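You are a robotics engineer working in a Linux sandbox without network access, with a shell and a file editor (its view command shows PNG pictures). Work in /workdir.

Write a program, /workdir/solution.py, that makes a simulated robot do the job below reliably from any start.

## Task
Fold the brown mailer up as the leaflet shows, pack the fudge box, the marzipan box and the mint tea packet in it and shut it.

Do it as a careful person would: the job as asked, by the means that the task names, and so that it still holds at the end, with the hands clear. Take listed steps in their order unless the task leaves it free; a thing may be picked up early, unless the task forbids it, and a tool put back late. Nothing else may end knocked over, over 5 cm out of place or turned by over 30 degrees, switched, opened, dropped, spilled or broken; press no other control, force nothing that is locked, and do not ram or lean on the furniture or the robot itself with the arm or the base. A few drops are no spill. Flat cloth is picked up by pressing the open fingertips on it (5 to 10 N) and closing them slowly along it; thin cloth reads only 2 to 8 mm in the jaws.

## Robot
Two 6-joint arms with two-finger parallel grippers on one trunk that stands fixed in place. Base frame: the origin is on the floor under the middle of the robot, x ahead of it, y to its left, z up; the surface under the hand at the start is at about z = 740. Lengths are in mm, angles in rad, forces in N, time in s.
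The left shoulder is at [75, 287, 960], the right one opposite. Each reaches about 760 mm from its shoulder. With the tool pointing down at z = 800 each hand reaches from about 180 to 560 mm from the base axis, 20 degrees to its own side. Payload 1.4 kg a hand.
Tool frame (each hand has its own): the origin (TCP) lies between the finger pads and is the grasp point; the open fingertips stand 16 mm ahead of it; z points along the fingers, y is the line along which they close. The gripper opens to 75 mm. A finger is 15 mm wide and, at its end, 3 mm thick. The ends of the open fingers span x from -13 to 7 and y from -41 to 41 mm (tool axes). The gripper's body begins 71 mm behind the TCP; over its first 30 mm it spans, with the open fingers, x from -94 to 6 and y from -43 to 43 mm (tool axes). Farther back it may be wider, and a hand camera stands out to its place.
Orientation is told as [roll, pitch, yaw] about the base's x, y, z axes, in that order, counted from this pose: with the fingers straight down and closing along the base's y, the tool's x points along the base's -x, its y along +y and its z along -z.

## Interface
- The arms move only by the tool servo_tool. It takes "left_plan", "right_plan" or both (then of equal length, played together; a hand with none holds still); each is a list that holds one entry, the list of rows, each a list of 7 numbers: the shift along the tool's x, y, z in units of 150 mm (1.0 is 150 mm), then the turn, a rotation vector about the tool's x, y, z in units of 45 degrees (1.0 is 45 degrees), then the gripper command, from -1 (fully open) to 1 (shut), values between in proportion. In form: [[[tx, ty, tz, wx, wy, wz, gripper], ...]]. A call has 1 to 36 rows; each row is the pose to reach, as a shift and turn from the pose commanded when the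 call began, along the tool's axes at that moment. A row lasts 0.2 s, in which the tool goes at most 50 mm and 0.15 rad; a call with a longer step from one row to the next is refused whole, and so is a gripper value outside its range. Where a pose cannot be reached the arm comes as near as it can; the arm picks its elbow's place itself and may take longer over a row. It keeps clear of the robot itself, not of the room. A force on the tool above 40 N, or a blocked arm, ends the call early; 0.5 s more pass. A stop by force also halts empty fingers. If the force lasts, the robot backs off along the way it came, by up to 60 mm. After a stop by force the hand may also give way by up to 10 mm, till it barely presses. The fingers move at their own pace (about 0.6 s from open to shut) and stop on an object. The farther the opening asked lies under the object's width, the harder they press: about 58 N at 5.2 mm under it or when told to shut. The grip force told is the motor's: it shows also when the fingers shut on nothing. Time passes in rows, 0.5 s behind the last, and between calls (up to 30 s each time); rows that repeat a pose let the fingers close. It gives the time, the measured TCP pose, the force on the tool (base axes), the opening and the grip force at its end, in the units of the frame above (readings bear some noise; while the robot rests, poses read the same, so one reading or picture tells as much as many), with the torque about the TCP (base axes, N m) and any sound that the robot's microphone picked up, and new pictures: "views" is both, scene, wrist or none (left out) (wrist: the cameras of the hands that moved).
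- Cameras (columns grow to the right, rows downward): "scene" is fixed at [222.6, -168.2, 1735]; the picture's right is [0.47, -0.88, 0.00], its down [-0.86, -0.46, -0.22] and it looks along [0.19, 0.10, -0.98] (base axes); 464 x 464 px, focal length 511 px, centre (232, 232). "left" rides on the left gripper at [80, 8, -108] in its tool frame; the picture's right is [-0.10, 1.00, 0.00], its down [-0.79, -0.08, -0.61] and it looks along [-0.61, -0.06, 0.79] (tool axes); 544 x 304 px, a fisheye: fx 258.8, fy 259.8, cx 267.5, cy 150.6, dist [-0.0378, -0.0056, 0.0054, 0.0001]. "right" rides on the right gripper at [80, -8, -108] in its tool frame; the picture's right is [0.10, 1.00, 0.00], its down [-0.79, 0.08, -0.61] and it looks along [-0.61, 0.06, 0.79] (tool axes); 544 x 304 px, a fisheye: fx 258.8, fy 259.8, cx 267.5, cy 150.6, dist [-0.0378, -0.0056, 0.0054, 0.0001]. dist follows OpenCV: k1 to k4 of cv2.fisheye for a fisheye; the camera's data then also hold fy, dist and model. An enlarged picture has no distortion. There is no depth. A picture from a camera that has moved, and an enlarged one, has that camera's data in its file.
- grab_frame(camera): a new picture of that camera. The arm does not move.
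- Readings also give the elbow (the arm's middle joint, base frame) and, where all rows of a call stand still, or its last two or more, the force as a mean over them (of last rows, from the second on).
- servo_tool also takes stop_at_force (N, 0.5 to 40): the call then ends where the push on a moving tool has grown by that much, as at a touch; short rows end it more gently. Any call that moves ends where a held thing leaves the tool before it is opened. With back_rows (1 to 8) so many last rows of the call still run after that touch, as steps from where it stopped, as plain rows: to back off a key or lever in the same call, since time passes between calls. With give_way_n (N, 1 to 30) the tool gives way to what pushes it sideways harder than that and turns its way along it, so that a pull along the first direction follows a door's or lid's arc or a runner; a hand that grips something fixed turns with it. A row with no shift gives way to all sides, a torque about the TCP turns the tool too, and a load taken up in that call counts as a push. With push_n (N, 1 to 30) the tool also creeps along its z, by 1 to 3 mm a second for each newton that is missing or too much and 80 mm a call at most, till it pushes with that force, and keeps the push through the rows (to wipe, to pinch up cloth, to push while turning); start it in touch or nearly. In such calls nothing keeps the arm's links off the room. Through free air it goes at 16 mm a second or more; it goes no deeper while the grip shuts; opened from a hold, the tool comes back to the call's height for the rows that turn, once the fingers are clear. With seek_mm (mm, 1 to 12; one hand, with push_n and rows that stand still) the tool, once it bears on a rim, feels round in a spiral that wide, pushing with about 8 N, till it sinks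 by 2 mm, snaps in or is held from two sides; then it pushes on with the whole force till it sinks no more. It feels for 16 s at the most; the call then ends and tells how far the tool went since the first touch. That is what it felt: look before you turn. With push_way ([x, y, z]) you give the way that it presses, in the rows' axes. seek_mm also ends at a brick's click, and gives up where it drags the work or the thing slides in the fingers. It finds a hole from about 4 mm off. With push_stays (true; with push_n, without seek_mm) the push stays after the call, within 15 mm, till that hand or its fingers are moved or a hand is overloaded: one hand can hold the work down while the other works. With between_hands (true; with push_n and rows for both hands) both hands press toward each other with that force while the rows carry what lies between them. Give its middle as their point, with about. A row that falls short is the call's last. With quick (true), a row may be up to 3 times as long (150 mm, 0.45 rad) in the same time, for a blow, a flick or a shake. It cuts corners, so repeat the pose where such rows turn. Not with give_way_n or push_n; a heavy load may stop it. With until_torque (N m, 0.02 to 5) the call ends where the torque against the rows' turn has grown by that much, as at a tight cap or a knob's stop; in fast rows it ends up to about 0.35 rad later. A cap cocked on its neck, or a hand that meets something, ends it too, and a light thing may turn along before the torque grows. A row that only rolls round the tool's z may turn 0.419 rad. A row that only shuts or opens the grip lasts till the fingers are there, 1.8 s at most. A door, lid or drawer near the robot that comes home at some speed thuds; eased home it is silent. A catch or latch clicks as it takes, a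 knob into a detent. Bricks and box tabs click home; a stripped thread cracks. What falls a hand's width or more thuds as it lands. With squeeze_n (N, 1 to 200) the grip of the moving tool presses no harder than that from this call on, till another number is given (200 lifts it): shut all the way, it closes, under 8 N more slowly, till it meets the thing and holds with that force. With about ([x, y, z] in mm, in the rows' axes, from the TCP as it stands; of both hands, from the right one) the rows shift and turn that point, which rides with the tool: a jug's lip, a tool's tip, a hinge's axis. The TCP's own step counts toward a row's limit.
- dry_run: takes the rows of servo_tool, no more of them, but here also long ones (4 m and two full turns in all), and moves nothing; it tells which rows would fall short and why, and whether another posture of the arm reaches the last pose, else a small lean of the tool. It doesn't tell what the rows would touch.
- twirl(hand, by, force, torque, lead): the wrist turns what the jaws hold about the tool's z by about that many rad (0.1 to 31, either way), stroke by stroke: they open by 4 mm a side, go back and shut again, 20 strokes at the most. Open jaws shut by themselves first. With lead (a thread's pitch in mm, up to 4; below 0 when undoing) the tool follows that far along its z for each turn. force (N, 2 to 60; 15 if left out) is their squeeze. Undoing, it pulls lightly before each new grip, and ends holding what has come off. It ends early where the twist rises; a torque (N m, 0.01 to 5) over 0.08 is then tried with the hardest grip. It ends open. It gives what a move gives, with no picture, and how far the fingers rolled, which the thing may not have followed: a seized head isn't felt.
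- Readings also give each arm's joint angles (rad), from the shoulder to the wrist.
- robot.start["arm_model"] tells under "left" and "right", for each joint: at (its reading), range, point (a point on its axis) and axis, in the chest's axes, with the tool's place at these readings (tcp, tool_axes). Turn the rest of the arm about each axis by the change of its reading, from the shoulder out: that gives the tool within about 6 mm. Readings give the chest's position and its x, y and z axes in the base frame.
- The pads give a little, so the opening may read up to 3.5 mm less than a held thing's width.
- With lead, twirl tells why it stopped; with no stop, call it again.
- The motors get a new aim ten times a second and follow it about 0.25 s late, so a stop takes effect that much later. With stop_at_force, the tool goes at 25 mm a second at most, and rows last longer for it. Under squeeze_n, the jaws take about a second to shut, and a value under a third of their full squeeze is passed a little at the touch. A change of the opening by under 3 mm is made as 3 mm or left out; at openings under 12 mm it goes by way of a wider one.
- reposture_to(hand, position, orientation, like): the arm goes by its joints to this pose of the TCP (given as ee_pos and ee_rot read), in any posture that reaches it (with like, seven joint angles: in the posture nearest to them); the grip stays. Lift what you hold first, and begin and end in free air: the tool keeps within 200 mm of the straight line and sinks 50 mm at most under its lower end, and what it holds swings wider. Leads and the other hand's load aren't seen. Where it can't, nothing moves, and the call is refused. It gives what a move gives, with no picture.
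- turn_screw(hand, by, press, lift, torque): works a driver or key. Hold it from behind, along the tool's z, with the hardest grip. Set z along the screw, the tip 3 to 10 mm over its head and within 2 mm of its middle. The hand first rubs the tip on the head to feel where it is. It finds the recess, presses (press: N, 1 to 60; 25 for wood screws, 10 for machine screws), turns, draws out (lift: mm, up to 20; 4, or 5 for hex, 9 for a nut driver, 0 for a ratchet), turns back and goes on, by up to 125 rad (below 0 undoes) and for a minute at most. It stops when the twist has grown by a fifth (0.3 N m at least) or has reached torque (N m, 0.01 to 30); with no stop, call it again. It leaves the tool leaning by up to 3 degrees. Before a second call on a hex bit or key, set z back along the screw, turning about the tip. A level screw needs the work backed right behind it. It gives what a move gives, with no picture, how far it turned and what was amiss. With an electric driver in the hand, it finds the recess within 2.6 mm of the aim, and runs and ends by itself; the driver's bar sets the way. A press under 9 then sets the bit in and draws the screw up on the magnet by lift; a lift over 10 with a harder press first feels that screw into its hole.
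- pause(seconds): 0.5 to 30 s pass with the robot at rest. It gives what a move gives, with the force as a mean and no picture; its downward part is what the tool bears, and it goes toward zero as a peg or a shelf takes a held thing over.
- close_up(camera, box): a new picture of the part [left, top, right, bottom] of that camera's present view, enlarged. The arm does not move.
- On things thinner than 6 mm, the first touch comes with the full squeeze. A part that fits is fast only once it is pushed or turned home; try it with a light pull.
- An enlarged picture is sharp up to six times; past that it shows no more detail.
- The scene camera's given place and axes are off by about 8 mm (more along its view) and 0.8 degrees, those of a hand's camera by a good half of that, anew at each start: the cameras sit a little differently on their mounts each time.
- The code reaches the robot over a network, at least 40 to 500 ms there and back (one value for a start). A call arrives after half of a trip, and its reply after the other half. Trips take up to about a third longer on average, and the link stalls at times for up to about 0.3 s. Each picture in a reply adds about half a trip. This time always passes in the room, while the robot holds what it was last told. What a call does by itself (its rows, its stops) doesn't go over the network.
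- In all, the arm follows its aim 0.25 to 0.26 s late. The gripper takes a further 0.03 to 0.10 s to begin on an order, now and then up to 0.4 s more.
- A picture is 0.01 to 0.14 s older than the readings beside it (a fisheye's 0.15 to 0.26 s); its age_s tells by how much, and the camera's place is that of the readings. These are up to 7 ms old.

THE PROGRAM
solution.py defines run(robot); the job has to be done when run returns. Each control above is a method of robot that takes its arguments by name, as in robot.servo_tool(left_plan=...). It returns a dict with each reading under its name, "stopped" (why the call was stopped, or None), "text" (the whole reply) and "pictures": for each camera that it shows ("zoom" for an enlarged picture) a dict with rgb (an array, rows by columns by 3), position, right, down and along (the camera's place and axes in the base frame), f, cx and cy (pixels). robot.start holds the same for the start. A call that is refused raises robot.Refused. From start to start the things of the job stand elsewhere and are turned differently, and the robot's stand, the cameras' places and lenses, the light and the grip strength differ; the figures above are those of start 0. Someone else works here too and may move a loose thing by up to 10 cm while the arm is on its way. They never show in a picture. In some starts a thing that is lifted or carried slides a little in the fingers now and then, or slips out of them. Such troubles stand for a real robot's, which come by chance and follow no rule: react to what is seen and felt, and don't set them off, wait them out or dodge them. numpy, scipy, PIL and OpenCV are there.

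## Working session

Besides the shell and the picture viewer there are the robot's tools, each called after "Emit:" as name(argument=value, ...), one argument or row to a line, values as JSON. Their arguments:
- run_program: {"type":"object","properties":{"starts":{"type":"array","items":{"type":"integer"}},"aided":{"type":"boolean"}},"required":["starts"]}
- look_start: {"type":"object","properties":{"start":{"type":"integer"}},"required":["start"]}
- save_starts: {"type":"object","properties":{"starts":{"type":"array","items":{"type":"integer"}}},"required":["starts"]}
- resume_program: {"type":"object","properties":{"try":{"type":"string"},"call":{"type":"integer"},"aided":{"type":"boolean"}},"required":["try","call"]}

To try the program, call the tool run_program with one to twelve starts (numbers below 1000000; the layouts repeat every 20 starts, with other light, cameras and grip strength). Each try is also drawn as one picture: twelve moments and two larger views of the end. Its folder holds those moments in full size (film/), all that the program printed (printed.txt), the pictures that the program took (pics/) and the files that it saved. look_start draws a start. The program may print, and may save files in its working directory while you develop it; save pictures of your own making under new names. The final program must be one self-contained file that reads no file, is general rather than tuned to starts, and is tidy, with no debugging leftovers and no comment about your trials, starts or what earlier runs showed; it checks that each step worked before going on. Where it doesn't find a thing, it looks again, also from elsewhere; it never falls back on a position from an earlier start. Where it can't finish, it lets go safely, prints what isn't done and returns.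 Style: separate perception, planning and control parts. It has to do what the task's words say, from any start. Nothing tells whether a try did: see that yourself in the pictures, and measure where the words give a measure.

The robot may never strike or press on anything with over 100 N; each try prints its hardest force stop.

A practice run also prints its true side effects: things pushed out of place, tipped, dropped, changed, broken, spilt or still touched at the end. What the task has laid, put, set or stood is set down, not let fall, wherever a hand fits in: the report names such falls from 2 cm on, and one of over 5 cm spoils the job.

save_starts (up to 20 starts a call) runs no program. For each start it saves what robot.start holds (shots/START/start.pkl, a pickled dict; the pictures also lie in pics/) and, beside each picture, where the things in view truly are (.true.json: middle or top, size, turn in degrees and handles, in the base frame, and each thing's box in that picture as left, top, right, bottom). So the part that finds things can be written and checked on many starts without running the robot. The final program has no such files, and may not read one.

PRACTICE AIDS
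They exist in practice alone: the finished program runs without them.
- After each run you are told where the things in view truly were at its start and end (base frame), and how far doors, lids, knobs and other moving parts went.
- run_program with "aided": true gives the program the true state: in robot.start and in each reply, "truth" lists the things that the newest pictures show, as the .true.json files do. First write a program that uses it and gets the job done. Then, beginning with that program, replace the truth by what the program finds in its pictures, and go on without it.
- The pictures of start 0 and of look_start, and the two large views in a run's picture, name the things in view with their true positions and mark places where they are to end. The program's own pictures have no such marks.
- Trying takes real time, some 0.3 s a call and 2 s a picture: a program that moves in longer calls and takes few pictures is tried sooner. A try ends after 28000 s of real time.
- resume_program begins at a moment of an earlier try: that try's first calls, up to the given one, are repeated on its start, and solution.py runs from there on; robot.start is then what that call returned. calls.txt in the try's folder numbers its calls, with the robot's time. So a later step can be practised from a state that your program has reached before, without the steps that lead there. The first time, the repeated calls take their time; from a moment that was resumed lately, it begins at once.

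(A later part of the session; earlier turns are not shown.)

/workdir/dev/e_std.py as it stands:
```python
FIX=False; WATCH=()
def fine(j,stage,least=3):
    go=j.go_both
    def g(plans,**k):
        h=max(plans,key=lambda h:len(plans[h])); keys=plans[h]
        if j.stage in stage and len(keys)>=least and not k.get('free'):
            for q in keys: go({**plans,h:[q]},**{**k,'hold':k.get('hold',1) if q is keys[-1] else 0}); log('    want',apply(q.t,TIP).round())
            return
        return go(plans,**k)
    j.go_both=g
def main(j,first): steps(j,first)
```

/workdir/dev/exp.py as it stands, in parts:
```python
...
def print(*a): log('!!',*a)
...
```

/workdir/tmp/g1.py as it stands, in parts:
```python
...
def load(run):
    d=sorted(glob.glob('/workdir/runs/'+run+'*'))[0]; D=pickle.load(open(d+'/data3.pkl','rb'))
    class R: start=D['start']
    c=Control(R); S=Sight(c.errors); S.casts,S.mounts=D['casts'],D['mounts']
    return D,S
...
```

```bash
cd /workdir; sed -n 341,651p src/i_steps.py
```

```text
        self.release_back_ear(holder)

    # -- the items

    def find_items(self, names):
        """Looks about for items that have not been seen."""
        for lookout in ITEM_LOOKOUTS:
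            missing = [name for name in names if name not in self.sight.items]
            if missing:
                self.sight.spot_items(self.shots_from(lookout), missing)
        if not self.resting:
            self.rest(*SIDE)
        for name in set(names) - set(self.sight.items):
            raise Unfinished(f"the {name} was not found")

    def place_of(self, name):
        self.find_items([name])
        return self.sight.items[name]

    def fetch(self, name, hand, carriage):
        """Takes an item after a close look at it and brings it along its route."""
        seen, expected = self.sight.items, carriage.route[0]
        if OTHER[hand] not in self.resting:
            self.rest(OTHER[hand])
        del seen[name]
        above = Key(expected @ carriage.grip, OPEN)
        self.move({hand: [above.off(z=170), above.off(z=60, back=25)]}, step=45, hold=2, free=True, views="wrist")
        if not self.sight.spot_items(self.shots([hand]), [name]) or distance(seen[name], expected) > 20:
            raise Hindered("it is not where it was")
        place = seen.pop(name)
        place = place @ turn(UP, 180 * (abs(yaw_of(inverse(expected) @ place)) > 90))
        key = Key(place @ carriage.grip, min(OPEN, ITEMS[name][1] + 26))
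        self.move({hand: [key.off(z=45)]}, free=True)
        if not self.lower(hand, key.off(z=2)):
            seen[name] = place
            raise Hindered("the fingers do not get down beside it")
        on_table_top = self.control.force(hand)[2] > 8
        self.move({hand: [key.off(z=6 if on_table_top else 2, width=0)]}, hold=5, squeeze_n=10)
        route = [Key(t @ carriage.grip, 0) for t in carriage.route[2:]]
        if not (self.carry(name, hand, [key.off(z=CARRY_Z, width=0)], step=15) and self.carry(name, hand, route)):
            self.put_down(name, hand)
            raise Hindered("it was held up on its way")

    def check_item(self, name, hand):
        if abs(self.control.width(hand) - ITEMS[name][1]) > 6:
            raise Hindered("it is not in the hand")

    def carry(self, name, hand, keys, **options):
        """Leads a held item through keys; tells whether it got to the end."""
        arrived = self.control.move({hand: keys}, through_slips=False, **options)
        self.check_item(name, hand)
        return arrived

    def lower(self, hand, *keys):
        """Goes down gently till a touch; tells whether the hand got about as low as the last key."""
        for _ in range(3):
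            higher = [key for key in keys[:-1] if key.t[2, 3] < self.control.tool(hand)[2, 3]]
            self.control.move({hand: higher + [keys[-1]]}, step=10, through_slips=False, stop_at_force=18)
            if self.control.tool(hand)[2, 3] < keys[-1].t[2, 3] + 6:
                return True
            if self.control.force(hand)[2] > 11 or "left the tool" in str(self.control.reading["stopped"]):
                break
        return False

    def put_down(self, name, hand):
        """Sets a held item on the table below it and lets go."""
        here = Key(self.control.tool(hand), 0)
        self.lower(hand, here.off(z=TABLE_Z + 5 - apply(here.t, TIP)[2]))
        self.check_item(name, hand)
        opened = Key(self.control.tool(hand), ITEMS[name][1] + 16)
        self.move({hand: [opened, opened, opened.off(z=90, width=OPEN)]}, free=True)

    def best_move(self, name, box, areas, obstacles):
        """The hand and the carriage that bring an item to the handiest free place; None if there is no such place."""
        place = self.place_of(name)
        hand, spots = hand_beside(box, place), free_spots(name, self.sight.items, self.sight.ground, box, areas)
        carriages = [best_carriage(self.control.arms[hand], place, spot, obstacles, FETCHING_PITCHES)
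                     for spot in spots[:3] + spots[3::8]]
        return (hand, max(carriages, key=lambda way: way.feasible or way.merit)) if spots else None

    def set_down(self, name, hand, carriage):
        self.fetch(name, hand, carriage)
        self.put_down(name, hand)
        self.sight.items[name] = shift(-CARRY_Z * UP) @ carriage.route[-1]

    def put_aside(self, name, goal):
        """Moves an item that is in the way, or that the upright lid would screen."""
        def move():
            place, areas = self.place_of(name), work_areas(self.frame, goal)
            screened = place[0, 3] > WORK_X and not packing_carriage(self.control.arms, place, on_table(WORK_X, goal[1, 3], 0))[1].feasible
            return (screened or in_the_way(name, place, areas)) and self.best_move(name, goal, areas, np.zeros((0, 3)))

        self.achieve(f"putting the {name} aside", lambda: not move(), lambda: self.set_down(name, *move()))

    def pack(self, name):
        """Packs an item; if the hand has no room for that, first moves the item or the tray."""
        arms, place = self.control.arms, self.place_of(name)
        corners = apply(inverse(self.frame), footprint(name, place))
        if (abs(corners.mean(0)[:2]) < (BASE_U, BASE_V)).all():
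            self.packed[name] = corners[:, 1].min(), corners[:, 1].max()
            del self.sight.items[name]
            return
        hand, carriage = packing_carriage(arms, place, self.frame)
        if not carriage.feasible:
            move, y = self.best_move(name, self.frame, [], apply(self.frame, TRAY_RIM)), handier_y(arms, place, self.frame)
            if y is not None and not (move and move[1].feasible):
                return self.shift_tray(y)
            if move and move[1].merit > carriage.merit:
                return self.set_down(name, *move)
        self.fetch(name, hand, carriage)
        self.lay_in(name, hand, carriage.grip)

    def lay_in(self, name, hand, grip):
        """Lifts a held item over the side wall and lays it in a free slot; if it is held up, takes it out again."""
        side, (v, floor) = SIDE[hand], free_slot(name, self.packed.values())
        roll = 8 * np.sign(v) * (abs(v) > 20)

        def over(u, v, z, roll=0):
            return Key(self.frame @ shift(u, v, CARD + z) @ turn(X, roll) @ grip, 0)

        way_in = [over(GATE_U, side * 160, CARRY_Z), over(-22, side * 155, 76), over(-15, v, 76), over(0, v, 68)]
        low, goal = floor + 3 + 0.35 * abs(roll), clear_of_wings(name, v)
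        arrived = self.carry(name, hand, way_in) and self.lower(hand, over(2, v, 35, roll), over(2, v, low + 6, roll))
        self.check_item(name, hand)
        if not arrived:
            here = Key(self.control.tool(hand), 0)
            way_out = [over(-22, side * 160, 84), over(GATE_U, side * GATE_V, 84), over(GATE_U, side * GATE_V, CARRY_Z)]
            self.carry(name, hand, [here.off(z=way_out[0].t[2, 3] - here.t[2, 3])] + way_out)
            self.put_down(name, hand)
            raise Hindered("it does not go in")
        end = over(2, goal, low, roll)
        self.carry(name, hand, [over(2, goal, low + 6, roll)] * 3 + [end], step=3)
        end = end.off(width=ITEMS[name][1] + 6)
        self.move({hand: [end]}, hold=2)
        self.move({hand: [end.off(u=-7, z=24), end.off(back=60), end.off(back=110)]}, free=True)

    def look_into_tray(self):
        """Notes where the items lie in the tray that are not known to lie elsewhere."""
        hand = self.near_hand()
        self.go(hand, TRAY_LOOKOUT, step=45, hold=2, free=True, views="wrist")
        shots = self.shots([hand])
        self.sight.refine(shots, self.sight.belief.assuming(self.folded_creases(), 2, slide=2))
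        spans = {name: self.sight.span_in_tray(name, shots[0]) for name in ITEMS if name not in self.sight.items}
        self.packed.update({name: span for name, span in spans.items() if span})
        self.rest(hand)

    def is_packed(self, name):
        if name not in self.packed and name not in self.sight.items:
            self.look_into_tray()
        return name in self.packed

    def push_in(self, hand):
        """Pushes the packed items away from a side wall, where a wing of the lid would land on them."""
        beside, lead = beside_items_key(SLOT_V), 0
        self.go(hand, beside.off(back=130), beside.off(back=70), free=True)
        self.lower(hand, *(key.on_side(hand).moved(self.frame) for key in (beside.off(back=25), beside)))
        height = max(apply(self.tool(hand), TIP)[2] - beside.at[2], 0)
        for _ in range(5):
            self.go(hand, beside_items_key(PUSHED_V - lead).off(z=height), step=3, hold=2)
            short = apply(self.tool(hand), TIP)[1] - PUSHED_V
            if short < 1:
                break
            lead = min(lead + short, 25)
        self.go(hand, beside_items_key(PUSHED_V + 3).off(z=height), beside.off(back=70), beside.off(back=130), free=True)

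    def clear_sides(self):
        for _ in range(4):
            edge = max((edge for span in self.packed.values() for edge in span), key=abs)
            if abs(edge) < PACKED_V + 2.5:
                return
            self.attempt("pushing the items together", lambda: self.push_in("left" if edge > 0 else "right"))
            self.survey()
            self.look_into_tray()

    def pack_items(self):
        def awkward(item):
            return not (self.is_packed(item) or packing_carriage(self.control.arms, self.place_of(item), self.frame)[1].feasible)

        for name in sorted(ITEMS, key=awkward):
            self.achieve(f"packing the {name}", lambda: self.is_packed(name), lambda: self.pack(name), tries=7)
        self.clear_sides()

    # -- flap, wings and lid

    def fold_flap(self):
        self.fold("flap", 45, self.bend_flap, lambda: each("flap", 0, 30, 55, lid=0), ["lid"])

    def bend_flap(self):
        hand, holder = "left", "right"
        self.hold_front_wall(holder, self.angles["front"], 18, 30)
        self.grasp(hand, flap_grip(self.angles["lid"], self.angles["flap"], 40), back=50)
        self.go(hand, flap_grip(-8, 30, 0, 0.3, 4), flap_grip(-18, 70, 0, 0.4, 6), flap_grip(-30, 100, 0, 0.5, 7), hold=25)
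        self.go(hand, flap_grip(-10, 75, 0, 0.2, 1), flap_grip(12, 54, 0, 0, -2))
        self.let_go(hand)
        self.let_go(holder)

    def fold_wing(self, hand):
        wing = f"{hand} wing"
        self.fold(wing, 93, lambda: self.sweep_wing(hand), lambda: each(wing, 0, 35, 60, 80, 100))

    def sweep_wing(self, hand):
        self.hold_front_wall(OTHER[hand], self.angles["front"], 18, 30 * SIDE[hand])
        keys = wing_sweep(self.angles["lid"], self.angles[f"{hand} wing"])
        self.go(hand, keys[0].off(v=60, z=130), keys[0].off(v=40), keys[0], free=True)
        self.go(hand, *keys[1:], step=12, hold=25)
        opened = wing_key(self.angles["lid"], 100, 56)
        self.go(hand, keys[-3], opened, opened.off(v=50, z=10), free=True)
        self.let_go(OTHER[hand])

    def is_shut(self):
        """Looks from low beside the mailer, where even a slightly raised lid stands out."""
        if self.angles["lid"] > 76:
            self.go("left", LID_LOOKOUT, step=40, hold=2, free=True, views="wrist")
            priors = [self.sight.belief.knowing({"flap": 161 - 0.8 * lid}).assuming({"lid": lid}, 4, slide=2)
                      for lid in (79, 85, 91)]
            self.sight.adopt(self.sight.likeliest(self.shots(["left"]), priors))
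            self.rest("left")
        return self.angles["lid"] + min(self.sight.belief.doubt("lid"), 3) > 87.4

    def shut_lid(self):
        def outcomes():
            return [{"lid": lid, "flap": flap} for lid, flap in ((0, 55), (15, 58), (30, 60), (45, 62), (55, 48), (70, 100), (90, 88))]

        self.achieve("shutting the lid", self.is_shut, self.tuck, outcomes, ["lid"], tries=6)

    def tuck(self):
        hand, lid = "left", self.angles["lid"]
        try:
            if lid < 64:
                self.draw_lid_down(hand, lid)
                self.tuck_flap(hand, "right", lid)
            else:
                self.approach(hand, lid_key(lid, 0).off(z=90), lid_key(lid, 0).off(z=40))
            self.go(hand, lid_key(82, 9, 0), lid_key(90, 10), step=5)
            self.go(hand, lid_key(90, 20), step=5, hold=25)
            self.go(hand, lid_key(88, 0), step=6)
        finally:
            here = Key(self.tool(hand), OPEN)
            self.go(hand, here, here, here.off(z=20), here.off(z=225 - here.t[2, 3]), step=20, free=True)

    def draw_lid_down(self, hand, rest):
        above = tuck_key(rest, self.angles["flap"], leverage(rest), gap=16)
        self.approach(hand, above.off(z=60), above)
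        lid, flap = self.angles["lid"], self.angles["flap"]
        rows = [(lid, flap + 5)] + [row for row in ((14, flap + 12), (30, flap + 16), (45, flap + 22)) if row[0] > lid + 2]
        self.go(hand, *(tuck_key(*row, leverage(rest)) for row in rows), step=10, hold=2, views="wrist")

    def pinched(self, hand):
        """The angles of lid and flap between the fingers: as the hand's camera sees them, else as the fingertips lie."""
        lid, flap = pinched_angles(self.tool(hand), self.control.width(hand))
        priors = [self.sight.belief.assuming({"lid": lid + ahead}, 4, slide=2).assuming({"flap": flap - 2.5 * ahead})
                  for ahead in (0, 6, 12)]
        fit = self.sight.likeliest(self.shots([hand]), priors)
        return (fit.angles["lid"], fit.angles["flap"]) if fit.share > 0.6 and fit.doubt("flap") < 4 else (lid, flap)

    def tuck_flap(self, hand, stop, rest):
        """Pinches the flap in till it clears the front wall and lowers the lid, while the other hand backs the mailer."""
        def pinch(*rows):
            self.go_both({hand: [pinch_key(*row, leverage(rest)) for row in rows],
                          stop: [backstop_key(0, max(push - 2, 1)) for *_, push in rows]}, step=5, hold=2, views="wrist")
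            return self.pinched(hand)

        lid, flap = self.pinched(hand)
        self.go(stop, backstop_key(40).off(v=120, z=120), backstop_key(25).off(z=60), backstop_key(10), free=True)
        self.go(stop, backstop_key(2), step=6)
        for high, bend, push in pinch_rows(rest, flap):
            lid, flap = pinch((high, bend, push))
            if flap > TUCKING_FLAP or lid > 72:
                break
        if flap < TUCKING_FLAP - 4 or lid < high - 7:
            raise Hindered("the corner does not sit between the fingers")
        lid, _ = pinch((56, bend, push), (64, bend, push))
        if lid < 58 or pinched_angles(self.tool(hand), self.control.width(hand))[1] < TUCKING_FLAP - 7:
            raise Hindered("the flap does not go in behind the front wall")
        keys = [pinch_key(71, bend - 6, push - 3, leverage(rest)), lid_key(73, 6, 20, 56, 2), lid_key(75, 6, 10, 66), lid_key(78, 7, 4)]
        self.go_both({hand: keys, stop: [backstop_key(0, max(push - 5, 1)), backstop_key(0, 1)]}, step=6)
        self.go(stop, backstop_key(15), backstop_key(25).off(z=70))
        self.rest(stop)

    def withdraw(self, refusal):
        try:
            self.get_clear(*SIDE)
            self.rest(*SIDE)
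        except (Hindered, refusal) as trouble:
            print(f"The hands could not be drawn back: {trouble}")

    def steps(self):
        return [("find the blank", self.calibrate), ("make room", self.make_room),
                ("fold the left back ear", lambda: self.fold_back_ear("left")),
                ("fold the right back ear", lambda: self.fold_back_ear("right")),
                ("raise the back wall", self.fold_back_wall), ("raise the front wall", self.fold_front_wall),
                ("fold the left front ear", lambda: self.fold_front_ear("left")),
                ("fold the right front ear", lambda: self.fold_front_ear("right")),
                ("roll the first side wall", lambda: self.roll_side(self.near_hand())),
                ("roll the second side wall", lambda: self.roll_side("right" if self.is_rolled("left") else "left")),
                ("pack the items", self.pack_items), ("fold the tuck flap", self.fold_flap),
                ("fold the right wing", lambda: self.fold_wing("right")),
                ("fold the left wing", lambda: self.fold_wing("left")), ("shut the lid", self.shut_lid)]


def run(robot):
    job = Job(robot)
    steps = job.steps()
    for index, (_, step) in enumerate(steps):
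        try:
            step()
        except (Unfinished, Hindered, robot.Refused) as trouble:
            print(f"Giving up ({trouble}). Not done: " + ", ".join(what for what, _ in steps[index:]))
            job.withdraw(robot.Refused)
            return
    print("The mailer is folded, packed and shut.")
```

```bash
cd /workdir; ls runs/160_start57 runs/160_start57/film; ./lg 160_start57 200 0-1 | head -60; cat tmp/v.py; awk 'length>120{print FILENAME":"FNR": "length}' src/*.py | wc -l; grep -n "\.fit\b\|\.rgb\b" dev/exp.py dev/e_std.py src/*.py
```

```text
runs/160_start57:
calls.txt
data3.pkl
film
film.png
log.txt
pics
printed.txt
solution.py
state3.pkl

runs/160_start57/film:
00_0s.png
01_37s.png
02_61s.png
03_103s.png
04_158s.png
05_231s.png
06_290s.png
07_407s.png
08_561s.png
09_730s.png
10_811s.png
11_902s.png
--- 160_start57
== 0 find the blank
1 L[52 221 175] F[1 -1 2] w75 R[-183 -133 176] F[4 -2 0] w75
2 L[112 82 116] F[1 0 3] w75 R[-29 -133 116] F[-1 -1 3] w75
3 L[66 98 98] F[-1 1 2] w75 R[-68 -99 98] F[-2 2 1] w75
4 L[44 120 133] F[-2 6 -2] w75 R[-93 -87 132] F[-6 2 -1] w75
5 L[31 175 92] F[2 -3 -1] w75 R[-149 -97 91] F[4 -3 -2] w75
6 L[53 218 170] F[0 1 -3] w75 R[-182 -131 173] F[-1 -1 -3] w75
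CAL [6, 6] 0.99 d[1 0]-0.0 ['fudge box', 'marzipan box', 'mint tea packet'] [-0.3 0.1 0.1 -0.6 -1.2 4.1 0 0.1 0.6 1.2 -0.6 -0.5 0.8 -0.8 -0.3 0.4 -1.5 -1.4 -1 0.2 0.1 0.6 1.1 0.5 0.2 1.5]
== 1 make room
HARD r -0.05 ('slide_blank', 1706)
7 L[37 119 17] F[0 0 2] w0 R[40 -115 17] F[-10 2 1] w0
8 L[40 120 3] F[-2 5 12] w0
9 L[40 120 3] F[-1 3 10] w0
EASED r -0.00 bear_down 1484
10 R[39 -116 2] F[-9 2 9] w0
EASED r -0.00 bear_down 1485
11 R[39 -116 2] F[1 -1 10] w0
EASED r -0.00 attempt 1641
12 L[77 167 3] F[-2 -5 10] w0 R[-64 -25 5] F[6 -3 10] w0 M[342 16]5
13 L[41 118 67] F[0 1 -4] w0 R[41 -118 69] F[0 1 -3] w0 M[342 17]5
14 L[-38 211 173] F[3 0 1] w75 R[-38 -213 171] F[4 1 0] w75
S@14 n2 sh0.98 d[1 2]0.0
15 L[39 116 17] F[1 0 2] w0 R[41 -116 15] F[-1 0 3] w0
16 L[41 117 2] F[-2 1 12] w0
17 L[42 117 2] F[-1 0 10] w0
18 R[40 -117 5] F[3 2 12] w0
19 R[40 -117 5] F[3 2 10] w0
20 L[51 125 2] F[-7 0 10] w0 R[19 -107 6] F[8 -1 11] w0 M[337 27]-1
21 L[40 119 66] F[1 0 -4] w0 R[40 -119 70] F[1 0 -3] w0
22 L[-37 211 174] F[4 -1 1] w75 R[-41 -215 172] F[5 2 1] w75
S@22 n2 sh0.98 d[1 2]0.3
import sys,glob,pickle,numpy as np,cv2
# v.py [run] cams scale cols idx...   (film = last film frame)
a=sys.argv[1:]; d=sorted(glob.glob('/workdir/runs/'+(a[0] if a[0]!='-' else '')+'*'))[-1]; sc=float(a[2]); cols=int(a[3])
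ims=[]
for c in a[1].split(','):
    fs=sorted(glob.glob(d+'/film/*.png')) if c=='film' else sorted(glob.glob(d+'/pics/*_'+c+'.png'))
    for i in (a[4:] or ['-1']):
        if -len(fs)<=int(i)<len(fs):
            im=cv2.imread(fs[int(i)]); im=im[:,120:520] if c=='film' else im
            cv2.putText(im,fs[int(i)].split('/')[-1][:-4],(3,14),0,.5,(0,255,255)); ims.append(cv2.resize(im,None,fx=sc,fy=sc,interpolation=cv2.INTER_AREA if sc<1 else cv2.INTER_CUBIC))
rows=[ims[i:i+cols] for i in range(0,len(ims),cols)]
W=max(sum(i.shape[1] for i in r) for r in rows); out=[]
for r in rows:
    H=max(i.shape[0] for i in r); o=np.zeros((H,W,3),np.uint8); x=0
    for i in r: o[:i.shape[0],x:x+i.shape[1]]=i; x+=i.shape[1]
    out.append(o)
cv2.imwrite('/workdir/tmp/a.png',np.vstack(out))
40
dev/exp.py:73:        if p: sh.raw=(sh.hand,p,cv2.imencode('.png',sh.view.rgb)[1],sh.read)
src/d_vision.py:36:        self.rgb = picture["rgb"]
src/d_vision.py:37:        red, yellow, self.light = tints(self.rgb)
src/e_sight.py:214:        after.share, after.support, after.against, after.fit = fit.share, fit.support, fit.against, fit
```

```bash
cd /workdir; python3 tmp/v.py 160_start57 film 0.8 4 0 1 2 3 4 5 6 7 8 9 10 11; cat dev/exp.py
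```

```text
import pickle,glob,traceback,time,copy
np.set_printoptions(precision=1,suppress=True,linewidth=200)
LOG=open('log.txt','w')
def log(*a): LOG.write(' '.join(map(str,a))+'\n'); LOG.flush()
def tname(n): return n.replace('brown mailer ','').replace('outer wall','outer').replace('inner wall','inner').replace('wall top','top').replace('lid wing','wing').replace('tuck flap','flap').replace(' wall','')
def abbr(n): return n.replace('left ','L').replace('right ','R').replace('front ear','fe').replace('back ear','be').replace('outer','out').replace('inner','in')
class Spy:
    """Wraps the robot: logs every call with the truth."""
    def __init__(s,robot): s.r=robot; s.start=robot.start; s.Refused=robot.Refused; s.job=None; s.ang={}; s.tbox=None; s.tilt=0; s.items={}; s.shown={}; s.n=0; s.truth(robot.start)
    def truth(s,r):
        o=[]
        for t in r.get('truth',[]):
            if t['name']=='brown mailer':
                s.tbox=on_table(*t['centre'][:2],t['yaw']+90); s.tilt=t['tilt']; m='M%s%.0f'%(vec(*t['centre'][:2]),t['yaw']+90)+(' t%d'%t['tilt'] if t['tilt'] else '')
                if m!=s.shown.get('M'): o.append(m); s.shown['M']=m
            elif 'now' in t and 'mailer' in t['name']:
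                n=tname(t['name']); s.ang[n]=t['now']
                if abs(t['now']-s.shown.get(n,0))>1.5: o.append('%s=%.0f'%(abbr(n),t['now'])); s.shown[n]=t['now']
            elif t['name'] in ITEMS: s.items[t['name']]=t
        return ' '.join(sorted(o))
    def __getattr__(s,name):
        def f(**k):
            if WATCH and name=='servo_tool' and s.job.stage in WATCH: k['views']='wrist'
            r=getattr(s.r,name)(**k); s.n+=1; j=s.job
            if name=='grab_frame': log('  grab',s.truth(r)); j.control.reading={**j.control.reading,'pictures':{**j.control.reading.get('pictures',{}),**r['pictures']}}; return r
            t='#%.1f '%r['clock']
            if name!='grab_frame':
                j.control.reading=r; Q=j.frame[:3,:3].T
                for h in SIDE:
                    if h+'_plan' in k: t+='%s%s F%s w%.0f%s '%(h[0].upper(),apply(inverse(j.frame)@j.control.tool(h),TIP).round(),(Q@j.control.force(h)).round(),r[h+'_width'],'/%.0f'%r[h+'_finger_force'] if r[h+'_finger_force']>3 and r[h+'_width']>3 else '')
            ex={k[:26]:str(v)[:70] for k,v in r.items() if k=='heard' or 'out of' in k}
            log(t,(r['stopped'] or '').replace('the force on the tool passed its ','').replace('stopped in ','')[:60],s.truth(r),ex or ''); return r
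        return f
JOINT=False; WATCH=(); FIX=False; FIRST=0; LAST=99
class Dev(Job):
    MEMORY=('packed','home','locked')
    def __init__(s,robot):
        s.spy=Spy(robot); s.spy.job=s; Job.__init__(s,s.spy); s.stage=-1; s.states=[]; s.data=[]; s.sg=0
    def move(s,plans,**k):
        for h,keys in plans.items():
            c=s.control; A=c.arms[h]
            m=min([A.room(A.loaded(c.errors[h].read_pose(q.t),q.force,q.at,q.moment)) for q in keys if np.linalg.norm(q.force)>1]+[1])
            if m<REACH_MARGIN: log('EASED',h[0],'%.2f'%m,traceback.extract_stack()[-4].name,traceback.extract_stack()[-4].lineno)
            m=min(A.solve(q.t)[1] for q in keys)+HARD_STOP
            if m<REACH_MARGIN: log('HARD',h[0],'%.2f'%m,[(f.name,f.lineno) for f in traceback.extract_stack() if f.name not in ('go','go_both','move','approach')][-1])
        try: return Job.move(s,plans,**k)
        finally:
            for h in plans if JOINT else ():
                c=s.control; A=c.arms[h]; key=plans[h][-1]; q=lambda t: A.solve(t)[0]; rd=c.errors[h].read_pose(key.t); cm=c.command(h,key)
                log('   want',apply(inverse(s.frame)@key.t,TIP).round(),'room %.2f'%A.room(cm),'lean %.0f/%.0f'%tuple(np.degrees(np.arcsin(t[0,2])) for t in (c.tool(h),key.t)))
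    def dump(s):
        r=s.control.reading; S=s.sight; b=S.belief
        s.states.append(dict(clock=r['clock'],pos={h:vec(*r[h+'_ee_pos']) for h in SIDE},stage=s.stage,aim=dict(s.control.aim),opening=dict(s.control.opening),frame=s.frame,resting=set(s.resting),
            belief=(b.errors,b.box,b.angles,b.covariance),ground=S.ground and S.ground.free,items=dict(S.items),casts=S.casts,mounts=S.mounts,ang=dict(s.spy.ang),extra={k:copy.deepcopy(getattr(s,k)) for k in getattr(s,'MEMORY',())}))
        pickle.dump(s.states,open('state3.pkl','wb'))
    def restore(s):
        r=s.spy.start; c=[]
        for f in sorted(glob.glob('/workdir/runs/*/state3.pkl'))[::-1][:150]:
            for st in pickle.load(open(f,'rb')): c.append((abs(st['clock']-r['clock'])*.3+sum(abs(vec(*r[h+'_ee_pos'])-st['pos'][h]).sum() for h in SIDE),-len(c),st,f))
        d,_,st,f=min(c,key=lambda x:(round(x[0],1),-x[1])); log('resume',round(d,1),f[14:28],'stage',st['stage'])
        s.control.aim=dict(st['aim']); s.control.opening=dict(st['opening']); s.frame=st['frame']; s.resting=st['resting']; S=s.sight
        S.adopt(Belief(*st['belief'])); S.items=st['items']; S.casts=st['casts']; S.mounts=st['mounts']; s.spy.ang={**st['ang'],**s.spy.ang}; s.spy.shown=dict(s.spy.ang)
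        S.ground=Ground.__new__(Ground); S.ground.free=st['ground'] if st.get('ground') is not None else np.ones((120,220),bool)
        for k,v in st['extra'].items(): setattr(s,k,v)
        return st['stage']
    def shots(s,hands):
        out=Job.shots(s,hands)
        for sh in out: s.keep(sh)
        return out
    def keep(s,sh):
        p={k:v for k,v in s.control.picture(sh.hand).items() if k!='rgb'} if sh.hand in s.control.reading.get('pictures',{}) else None
        if p: sh.raw=(sh.hand,p,cv2.imencode('.png',sh.view.rgb)[1],sh.read)
    def compare(s):
        b=s.sight.belief; T=s.spy
        if T.tbox is None: return ''
        A={**T.ang,'base':T.tilt}; o=''
        if T.tilt<3: o='d%s%.1f'%((b.box[:2,3]-T.tbox[:2,3]).round(),yaw_of(b.box)-yaw_of(T.tbox))
        return o+' '+' '.join('%s:%.0f/%.0f'%(abbr(n),b.angles[n],A[n]) for n in A if abs(b.angles[n]-A[n])>3.5 and n not in s.locked)
    def record(s,kind,shots,priors):
        s.data.append(dict(kind=kind,stage=s.stage,clock=s.control.reading['clock'],shots=[getattr(sh,'raw',None) for sh in shots],priors=[(p.errors,p.box,p.angles,p.covariance) for p in priors],ang={**s.spy.ang,'base':s.spy.tilt},tbox=s.spy.tbox,items=dict(s.spy.items)))
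    def survey(s,outcomes=({},),measure=(),*a,**k):
        n=[]; S=s.sight; ranked=Sight.ranked
        def spy(shots,priors): n[:]=[shots,priors]; return ranked(S,shots,priors)
        S.ranked=spy
        try: Job.survey(s,outcomes,measure,*a,**k)
        finally:
            if n: s.record('survey',*n)
        b=S.belief; log('SURVEY n%d sh%.2f'%(len(n[0]),b.share),' '.join('%s=%.0f~%.1f'%(abbr(m),b.angles[m],b.doubt(m)) for m in measure),s.compare())
        if FIX and s.spy.tbox is not None:
            A={**s.spy.ang,'base':s.spy.tilt if s.spy.tilt>3 else 0}; bad={m:A[m] for m in A if abs(A[m]-b.angles[m])>7}
            if bad: log('FIXED',[abbr(m) for m in bad]); S.adopt(n[1][0].assuming(A,1,slide=10).searched(n[0]).fitted(n[0])); s.follow_belief()
        s.dump()
    def glance(s,h,*a,**k):
        S=s.sight; n=[]; hands=h; pre=inverse(s.frame)@s.control.tool(h)
        def spy(shots,prior): n and log('  reglance after sh%.2f'%n[2].share); n[:]=[shots,[prior],Sight.refine(S,shots,prior)]; return n[2]
        S.refine=spy
        try: Job.glance(s,hands,*a,**k)
        finally:
            del S.refine; s.record('glance',*n[:2]); post=inverse(s.frame)@s.control.tool(h)
            log('  glance sh%.2f/%d'%(n[2].share,n[2].support),(apply(post,TIP)-apply(pre,TIP)).round(),s.compare())
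    def calibrate(s):
        Job.calibrate(s); log('CAL',[len(s.sight.mounts[h]) for h in SIDE],s.sight.belief.share.round(2),s.compare(),list(s.sight.items),s.sight.belief.errors); s.dump()
    def fetch(s,name,h,c):
        t=s.spy.items.get(name); p=c.route[0]
        if t: log('fetch',name[:4],(p[:2,3]-t['centre'][:2]).round(),'%.0f'%wrap(yaw_of(p)-t['yaw'],180),'at',p[:2,3].round(),'yaw %.0f merit %.2f'%(yaw_of(p),c.merit),'pitch %.0f'%np.degrees(np.arcsin(c.grip[0,2])),'to',c.route[-1][:2,3].round())
        return Job.fetch(s,name,h,c)
    def pinched(s,h):
        r=Job.pinched(s,h); log('  pinched',vec(*r),'felt',vec(*pinched_angles(s.tool(h),s.control.width(h))),'true',s.spy.ang.get('lid'),s.spy.ang.get('flap')); return r
    def is_shut(s):
        r=Job.is_shut(s); log('shut?','%.1f~%.1f sh%.2f'%(s.angles['lid'],s.sight.belief.doubt('lid'),s.sight.belief.share),s.spy.ang.get('lid')); return r
    def is_packed(s,name):
        n=name in s.packed or name in s.sight.items; r=Job.is_packed(s,name); t=s.spy.items.get(name)
        if not n: log('packed?',name[:4],r and vec(*s.packed[name]),t and s.spy.tbox is not None and (apply(inverse(s.spy.tbox),t['centre']).round(),'%.0f'%wrap(t['yaw']-yaw_of(s.spy.tbox),180),t.get('tilt')))
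        return r
def print(*a): log('!!',*a)
def run(robot):
    j=Dev(robot); t0=time.process_time()
    try:
        first=j.restore() if robot.start['clock']>0.5 else 0
        main(j,first)
    except Exception: log('!!',traceback.format_exc()[-300:])
    log('END stage',j.stage,'cpu %d'%(time.process_time()-t0),'calls',j.spy.n,{abbr(k):round(v) for k,v in j.spy.ang.items()})
    pickle.dump(dict(data=j.data,casts=j.sight.casts,mounts=j.sight.mounts,start={k:v for k,v in robot.start.items() if k!='pictures'}),open('data3.pkl','wb'))
def steps(j,first,last=99):
    for i,(name,f) in enumerate(j.steps()):
        if first<=i<=last and not(i==0 and j.sight.belief): j.stage=i; log('== %d'%i,name); f()
```

View /workdir/tmp/a.png

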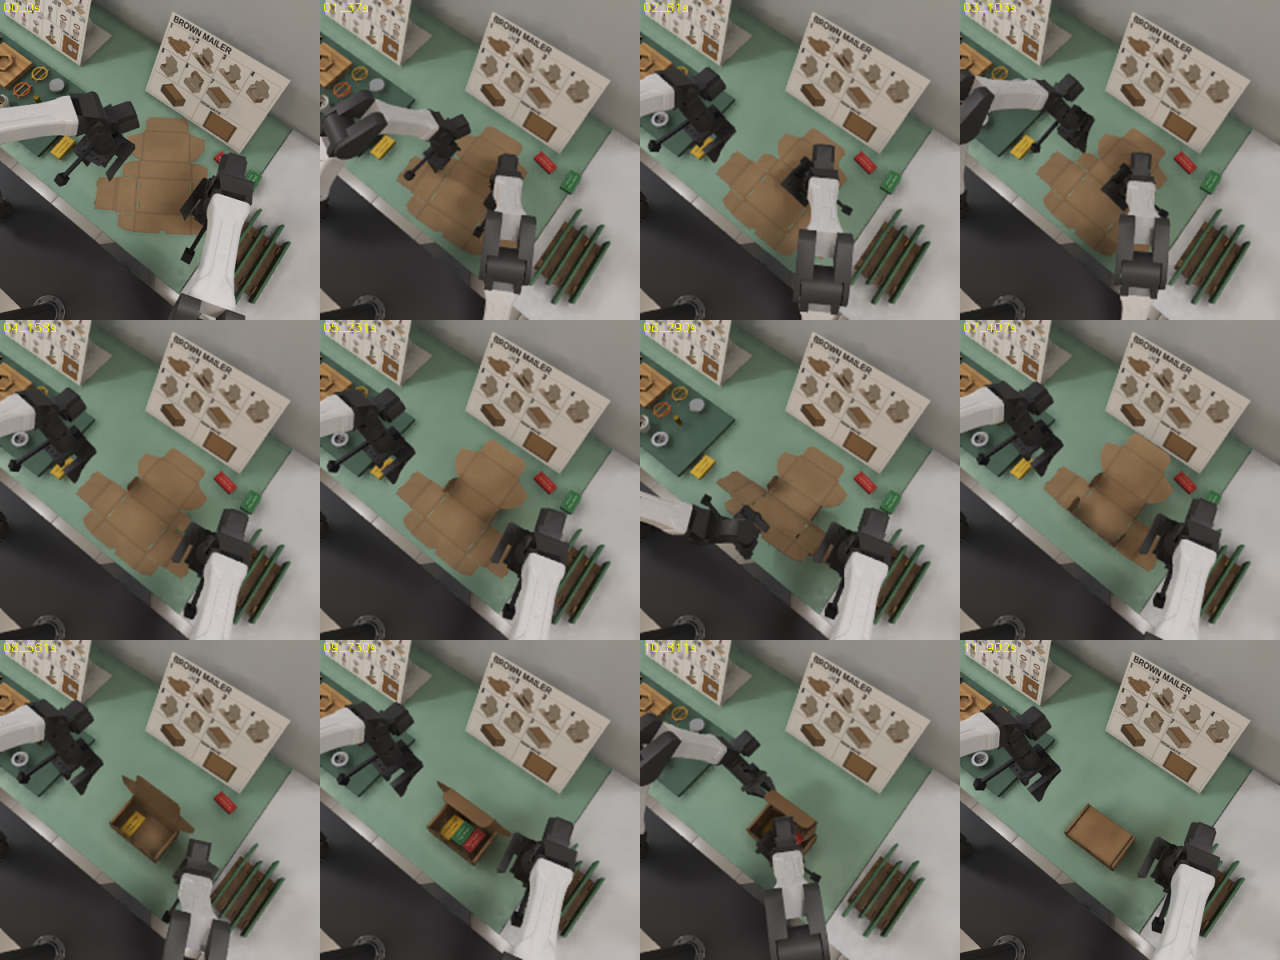

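```bash
cd /workdir; ./lg 160_start57 150 8-9 | cut -c1-150 | grep -v "^[0-9]* L\[[-0-9 ]*\] F\[[-0-9 ]*\] w[0-9]*/1[0-9]" | head -90; python3 - <<'E'
import cv2,glob,numpy as np
fs=sorted(glob.glob('/workdir/runs/160_start57/film/*.png'))
ims=[cv2.resize(cv2.imread(f)[230:400,340:520],None,fx=1.7,fy=1.7) for f in fs]
cv2.imwrite('/workdir/tmp/a.png',np.vstack([np.hstack(ims[i:i+4]) for i in (0,4,8)]))
E
```

```text
--- 160_start57
== 8 roll the first side wall
136 L[-40 212 171] F[0 1 0] w75 R[-37 -209 173] F[1 1 1] w75
S@136 n2 sh0.93 Lfe=83~3.2 d[1 1]-0.1
137 R[64 -89 97] F[1 0 2] w30
 glance sh0.86/69 [-3 -2 0] d[4 2]-0.2
138 R[62 -90 42] F[0 0 2] w30
139 R[63 -90 41] F[1 2 3] w2 M[366 23]0
140 R[27 -96 28] F[-9 -5 31] w2 M[367 23]-1 back=72
141 R[10 -96 19] F[4 -1 20] w2 M[366 23]-1 Rbe=87 back=92 front=84
142 R[10 -96 20] F[4 2 19] w2
143 L[27 247 20] F[-1 1 3] w0
144 R[13 -103 23] F[4 4 10] w2 M[366 21]-2 t8 Rout=8 Rwing=-2 back=87 lid=-2
145 L[29 215 17] F[5 3 -4] w0 Rbe=86
146 R[14 -95 25] F[1 -4 15] w2 Lin=3 Lout=8 Ltop=4 M[366 22]-2 Rout=1
147 L[3 85 77] F[0 3 5] w60 Lfe=90 Lin=12 Lout=90 Ltop=34 M[366 22]-1
148 L[22 88 16] F[-14 2 23] w24/5 Lin=84 Ltop=83 M[370 24]-4 Rbe=84
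149 L[23 90 19] F[-2 4 11] w9/49 Lin=110 Ltop=70 M[370 23]-4
157 L[26 92 19] F[-8 3 0] w9/57
158 L[-2 89 88] F[5 -1 -3] w30 M[371 23]-4
159 R[-5 -93 109] F[0 -1 -4] w16 M[372 23]-3 front=88
160 L[-40 211 172] F[-4 0 0] w75 R[-39 -211 177] F[-4 -1 -3] w75
S@160 n2 sh0.90 Lout=92~1.6 d[-1 1]-0.2 Ltop:82/86 Rbe:90/84
== 9 roll the second side wall
161 L[-51 210 172] F[-4 0 0] w75 R[-31 -214 175] F[-4 -1 -1] w75
S@161 n2 sh0.92 Rfe=83~3.4 d[1 1]-0.4 Rbe:89/84
162 L[31 91 96] F[0 0 2] w40
 glance sh0.89/69 [-1 -2 0] d[2 2]-0.3 Rbe:88/84
163 L[31 91 28] F[-1 -1 3] w40
164 L[31 91 28] F[1 -1 2] w9/57 M[371 23]-4
165 R[27 -246 23] F[-1 0 4] w0
166 L[27 96 22] F[-9 1 23] w9/57 M[371 24]-4 t9
167 R[30 -213 22] F[3 -3 0] w0 M[372 24]-4 t9
168 L[29 89 24] F[-5 2 20] w9/57 M[372 23]-4 Rin=5 Rout=10 Rtop=6
169 R[5 -86 77] F[-2 -5 5] w60 Rbe=90 Rfe=90 Rin=11 Rout=90 Rtop=38
170 R[30 -81 22] F[-15 -4 24] w25/18 M[385 27]1 Rin=71 Rtop=91
171 R[33 -86 24] F[-4 3 3] w9/56 M[386 29]2 Rin=107 Rtop=73
172 R[32 -86 24] F[-6 -4 6] w9/14
173 R[32 -87 23] F[-7 -3 7] w9/14
174 R[32 -88 23] F[-7 0 12] w9/14
175 R[32 -88 21] F[-10 -3 16] w10/14 Rin=100 Rtop=80
176 R[32 -88 21] F[-12 -5 20] w10/14 {'heard': 'click, click'}
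177 R[32 -88 20] F[-9 -1 22] w9/15
178 R[32 -88 20] F[-10 -1 27] w10/15 Rtop=82
179 R[33 -87 22] F[-6 1 0] w9/57 Rin=98
180 R[3 -86 87] F[2 1 -4] w30 M[382 29]0
181 L[1 94 90] F[3 1 -4] w30 M[380 28]-1
182 L[-56 211 172] F[-6 -1 -1] w74 R[-29 -215 173] F[-6 -1 -2] w75
S@182 n2 sh0.89 Rout=92~1.5 d[-1 1]0.3
```

View /workdir/tmp/a.png

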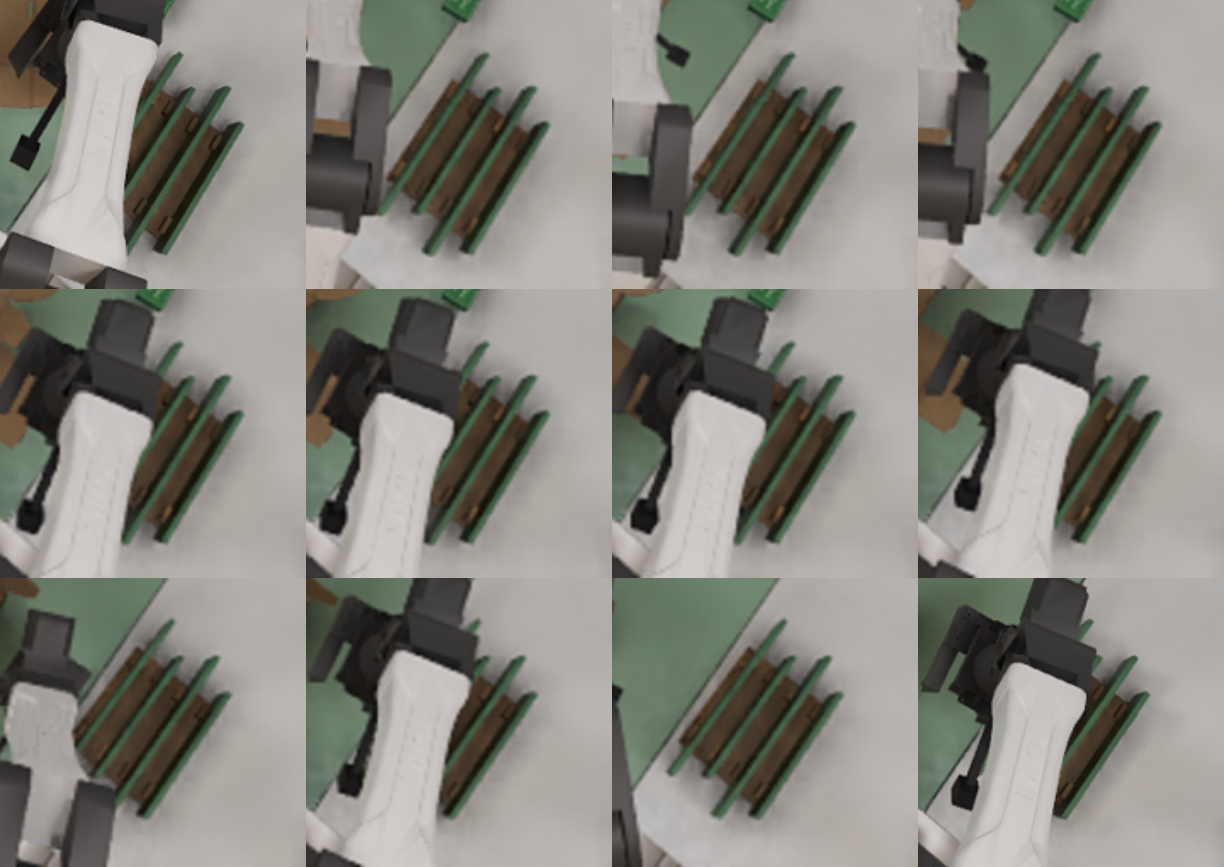

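```bash
cd /workdir; python3 - <<'E'
import json,glob
for s in range(20):
    seen={}
    for f in glob.glob(f'shots/{s}/pics/*.true.json'):
        d=json.load(open(f))
        for t in (d if isinstance(d,list) else d.get('things',d.get('truth',[]))):
            if 'mailer' in t['name'] and 'leaflet' not in t['name'] or t['name'] in('fudge box','marzipan box','mint tea packet'): continue
            seen[t['name']]=t
    print(s,'; '.join('%s %s %s %s'%(n[:16],[round(x) for x in t.get('centre',t.get('top',[]))],[round(x) for x in t.get('size',[])],t.get('yaw')) for n,t in seen.items() if 'size' in t and t['size'][2]>45 and abs(t.get('centre',t.get('top'))[1])<520)[:400])
E
./lg 160_start57 150 10-10 | cut -c1-150 | head -30; grep -n "^#" runs/160_start57/log.txt | awk -F'[# ]' '$2>400 && $2<565' | cut -c1-80 | sed -n '1p;$p'
```

```text
0 
1 
2 
3 
4 
5 
6 
7 
8 
9 
10 
11 
12 
13 
14 
15 
16 
17 
18 
19 
--- 160_start57
== 10 pack the items
fetch fudg [1 -1] 0 at [330 348] yaw 2 merit 1.16 pitch 18 to [357 234]
183 L[-82 313 82] F[-1 1 3] w74
184 L[-70 319 44] F[0 -1 3] w68
185 L[-68 321 5] F[1 -1 4] w68
186 L[-67 322 4] F[-1 0 4] w41/12
187 L[-65 322 30] F[1 0 -4] w41/12
188 L[-36 208 34] F[-4 0 0] w41/12
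189 L[-14 42 75] F[-5 4 1] w41/12 back=89
190 L[-15 44 19] F[0 1 2] w41/12
191 L[-15 44 13] F[-2 2 2] w41/13
192 L[-15 44 13] F[-1 2 2] w48
193 L[-48 27 113] F[2 1 -3] w48
194 L[-49 217 172] F[-3 0 0] w75 R[-46 -213 173] F[1 -1 0] w75
S@194 n2 sh0.94 d[0 0]0.1
195 L[-33 5 128] F[-3 2 0] w75
196 L[-53 211 171] F[-5 0 -1] w75
packed? fudg [22.8 66.4] (array([-6., 44., 12]), '0', 0)
fetch mint [3 -1] -2 at [626 -235] yaw 2 merit 1.16 pitch 18 to [352 -176]
HARD r -0.05 ('fetch', 1986)
197 R[221 -255 88] F[-12 -2 0] w75
198 R[231 -260 48] F[-1 0 3] w70
199 R[232 -264 4] F[-7 0 2] w70
200 R[235 -264 3] F[-13 -1 1] w43/13
201 R[234 -264 26] F[3 1 -3] w43/12
202 R[-44 -210 31] F[5 1 -2] w43/13
203 R[-16 -10 73] F[-6 -6 0] w43/13
204 R[-15 -10 14] F[-1 1 1] w43/12
205 R[-15 -11 10] F[2 4 10] w43/12
178:#400.9 L[-73.  64.  81.] F[-0. -1. -4.] w34    
262:#563.6 R[-16. -10.  73.] F[-6. -6.  0.] w43/13    
```

```bash
cd /workdir; ls shots/17 shots/17/pics; python3 - <<'E'
import json,glob
for f in glob.glob('shots/17/pics/*scene*.true.json')+glob.glob('shots/17/*scene*.true.json'):
    d=json.load(open(f)); print(type(d))
    for t in d if isinstance(d,list) else d.values():
        if 'mailer' not in str(t)[:40]: print(str(t)[:260])
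E
```

```text
shots/17:
pics
start.pkl

shots/17/pics:
000_left.json
000_left.png
000_left.true.json
000_right.json
000_right.png
000_right.true.json
000_scene.json
000_scene.png
000_scene.true.json
<class 'dict'>
0.0
```

```bash
cd /workdir; python3 - <<'E'
import json,glob
d=json.load(open('shots/17/pics/000_scene.true.json')); print(d.keys())
for s in range(20):
    seen={}
    for f in glob.glob(f'shots/{s}/pics/*.true.json'):
        d=json.load(open(f))
        for t in next(v for v in d.values() if isinstance(v,list)):
            if 'mailer' in t['name'] or t['name'] in('fudge box','marzipan box','mint tea packet'): continue
            seen[t['name']]=t
    if s==17: print([t for t in seen.values() if 'slat' in t['name']])
    print(s,'; '.join('%s %s %s %s'%(n[:14],[round(x) for x in t.get('centre',t.get('top',[]))],[round(x) for x in t.get('size',[])],t.get('yaw')) for n,t in seen.items() if 'size' in t and t['size'][2]>45 and 'centre' in t and abs(t['centre'][1])<600 and t['centre'][0]<650)[:330].replace(', ',','))
E
```

```text
dict_keys(['time_s', 'things'])
0 
1 
2 
3 
4 
5 waste bowl [361,571,780] [60,60,48] -90.0
6 
7 
8 
9 
10 
11 
12 
13 
14 
15 
16 
[{'name': 'short slat', 'centre': [411.0, -343.0, 770.0], 'size': [212.0, 8.0, 45.0], 'yaw': -180.0, 'tilt': 0, 'foot_top_z': [748.0, 793.0], 'box': [13, 79, 68, 185]}, {'name': 'long slat', 'centre': [411.0, -383.0, 770.0], 'size': [278.0, 8.0, 45.0], 'yaw': -180.0, 'tilt': 0, 'foot_top_z': [748.0, 793.0], 'box': [-2, 54, 74, 196]}]
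17 
18 
19 
```

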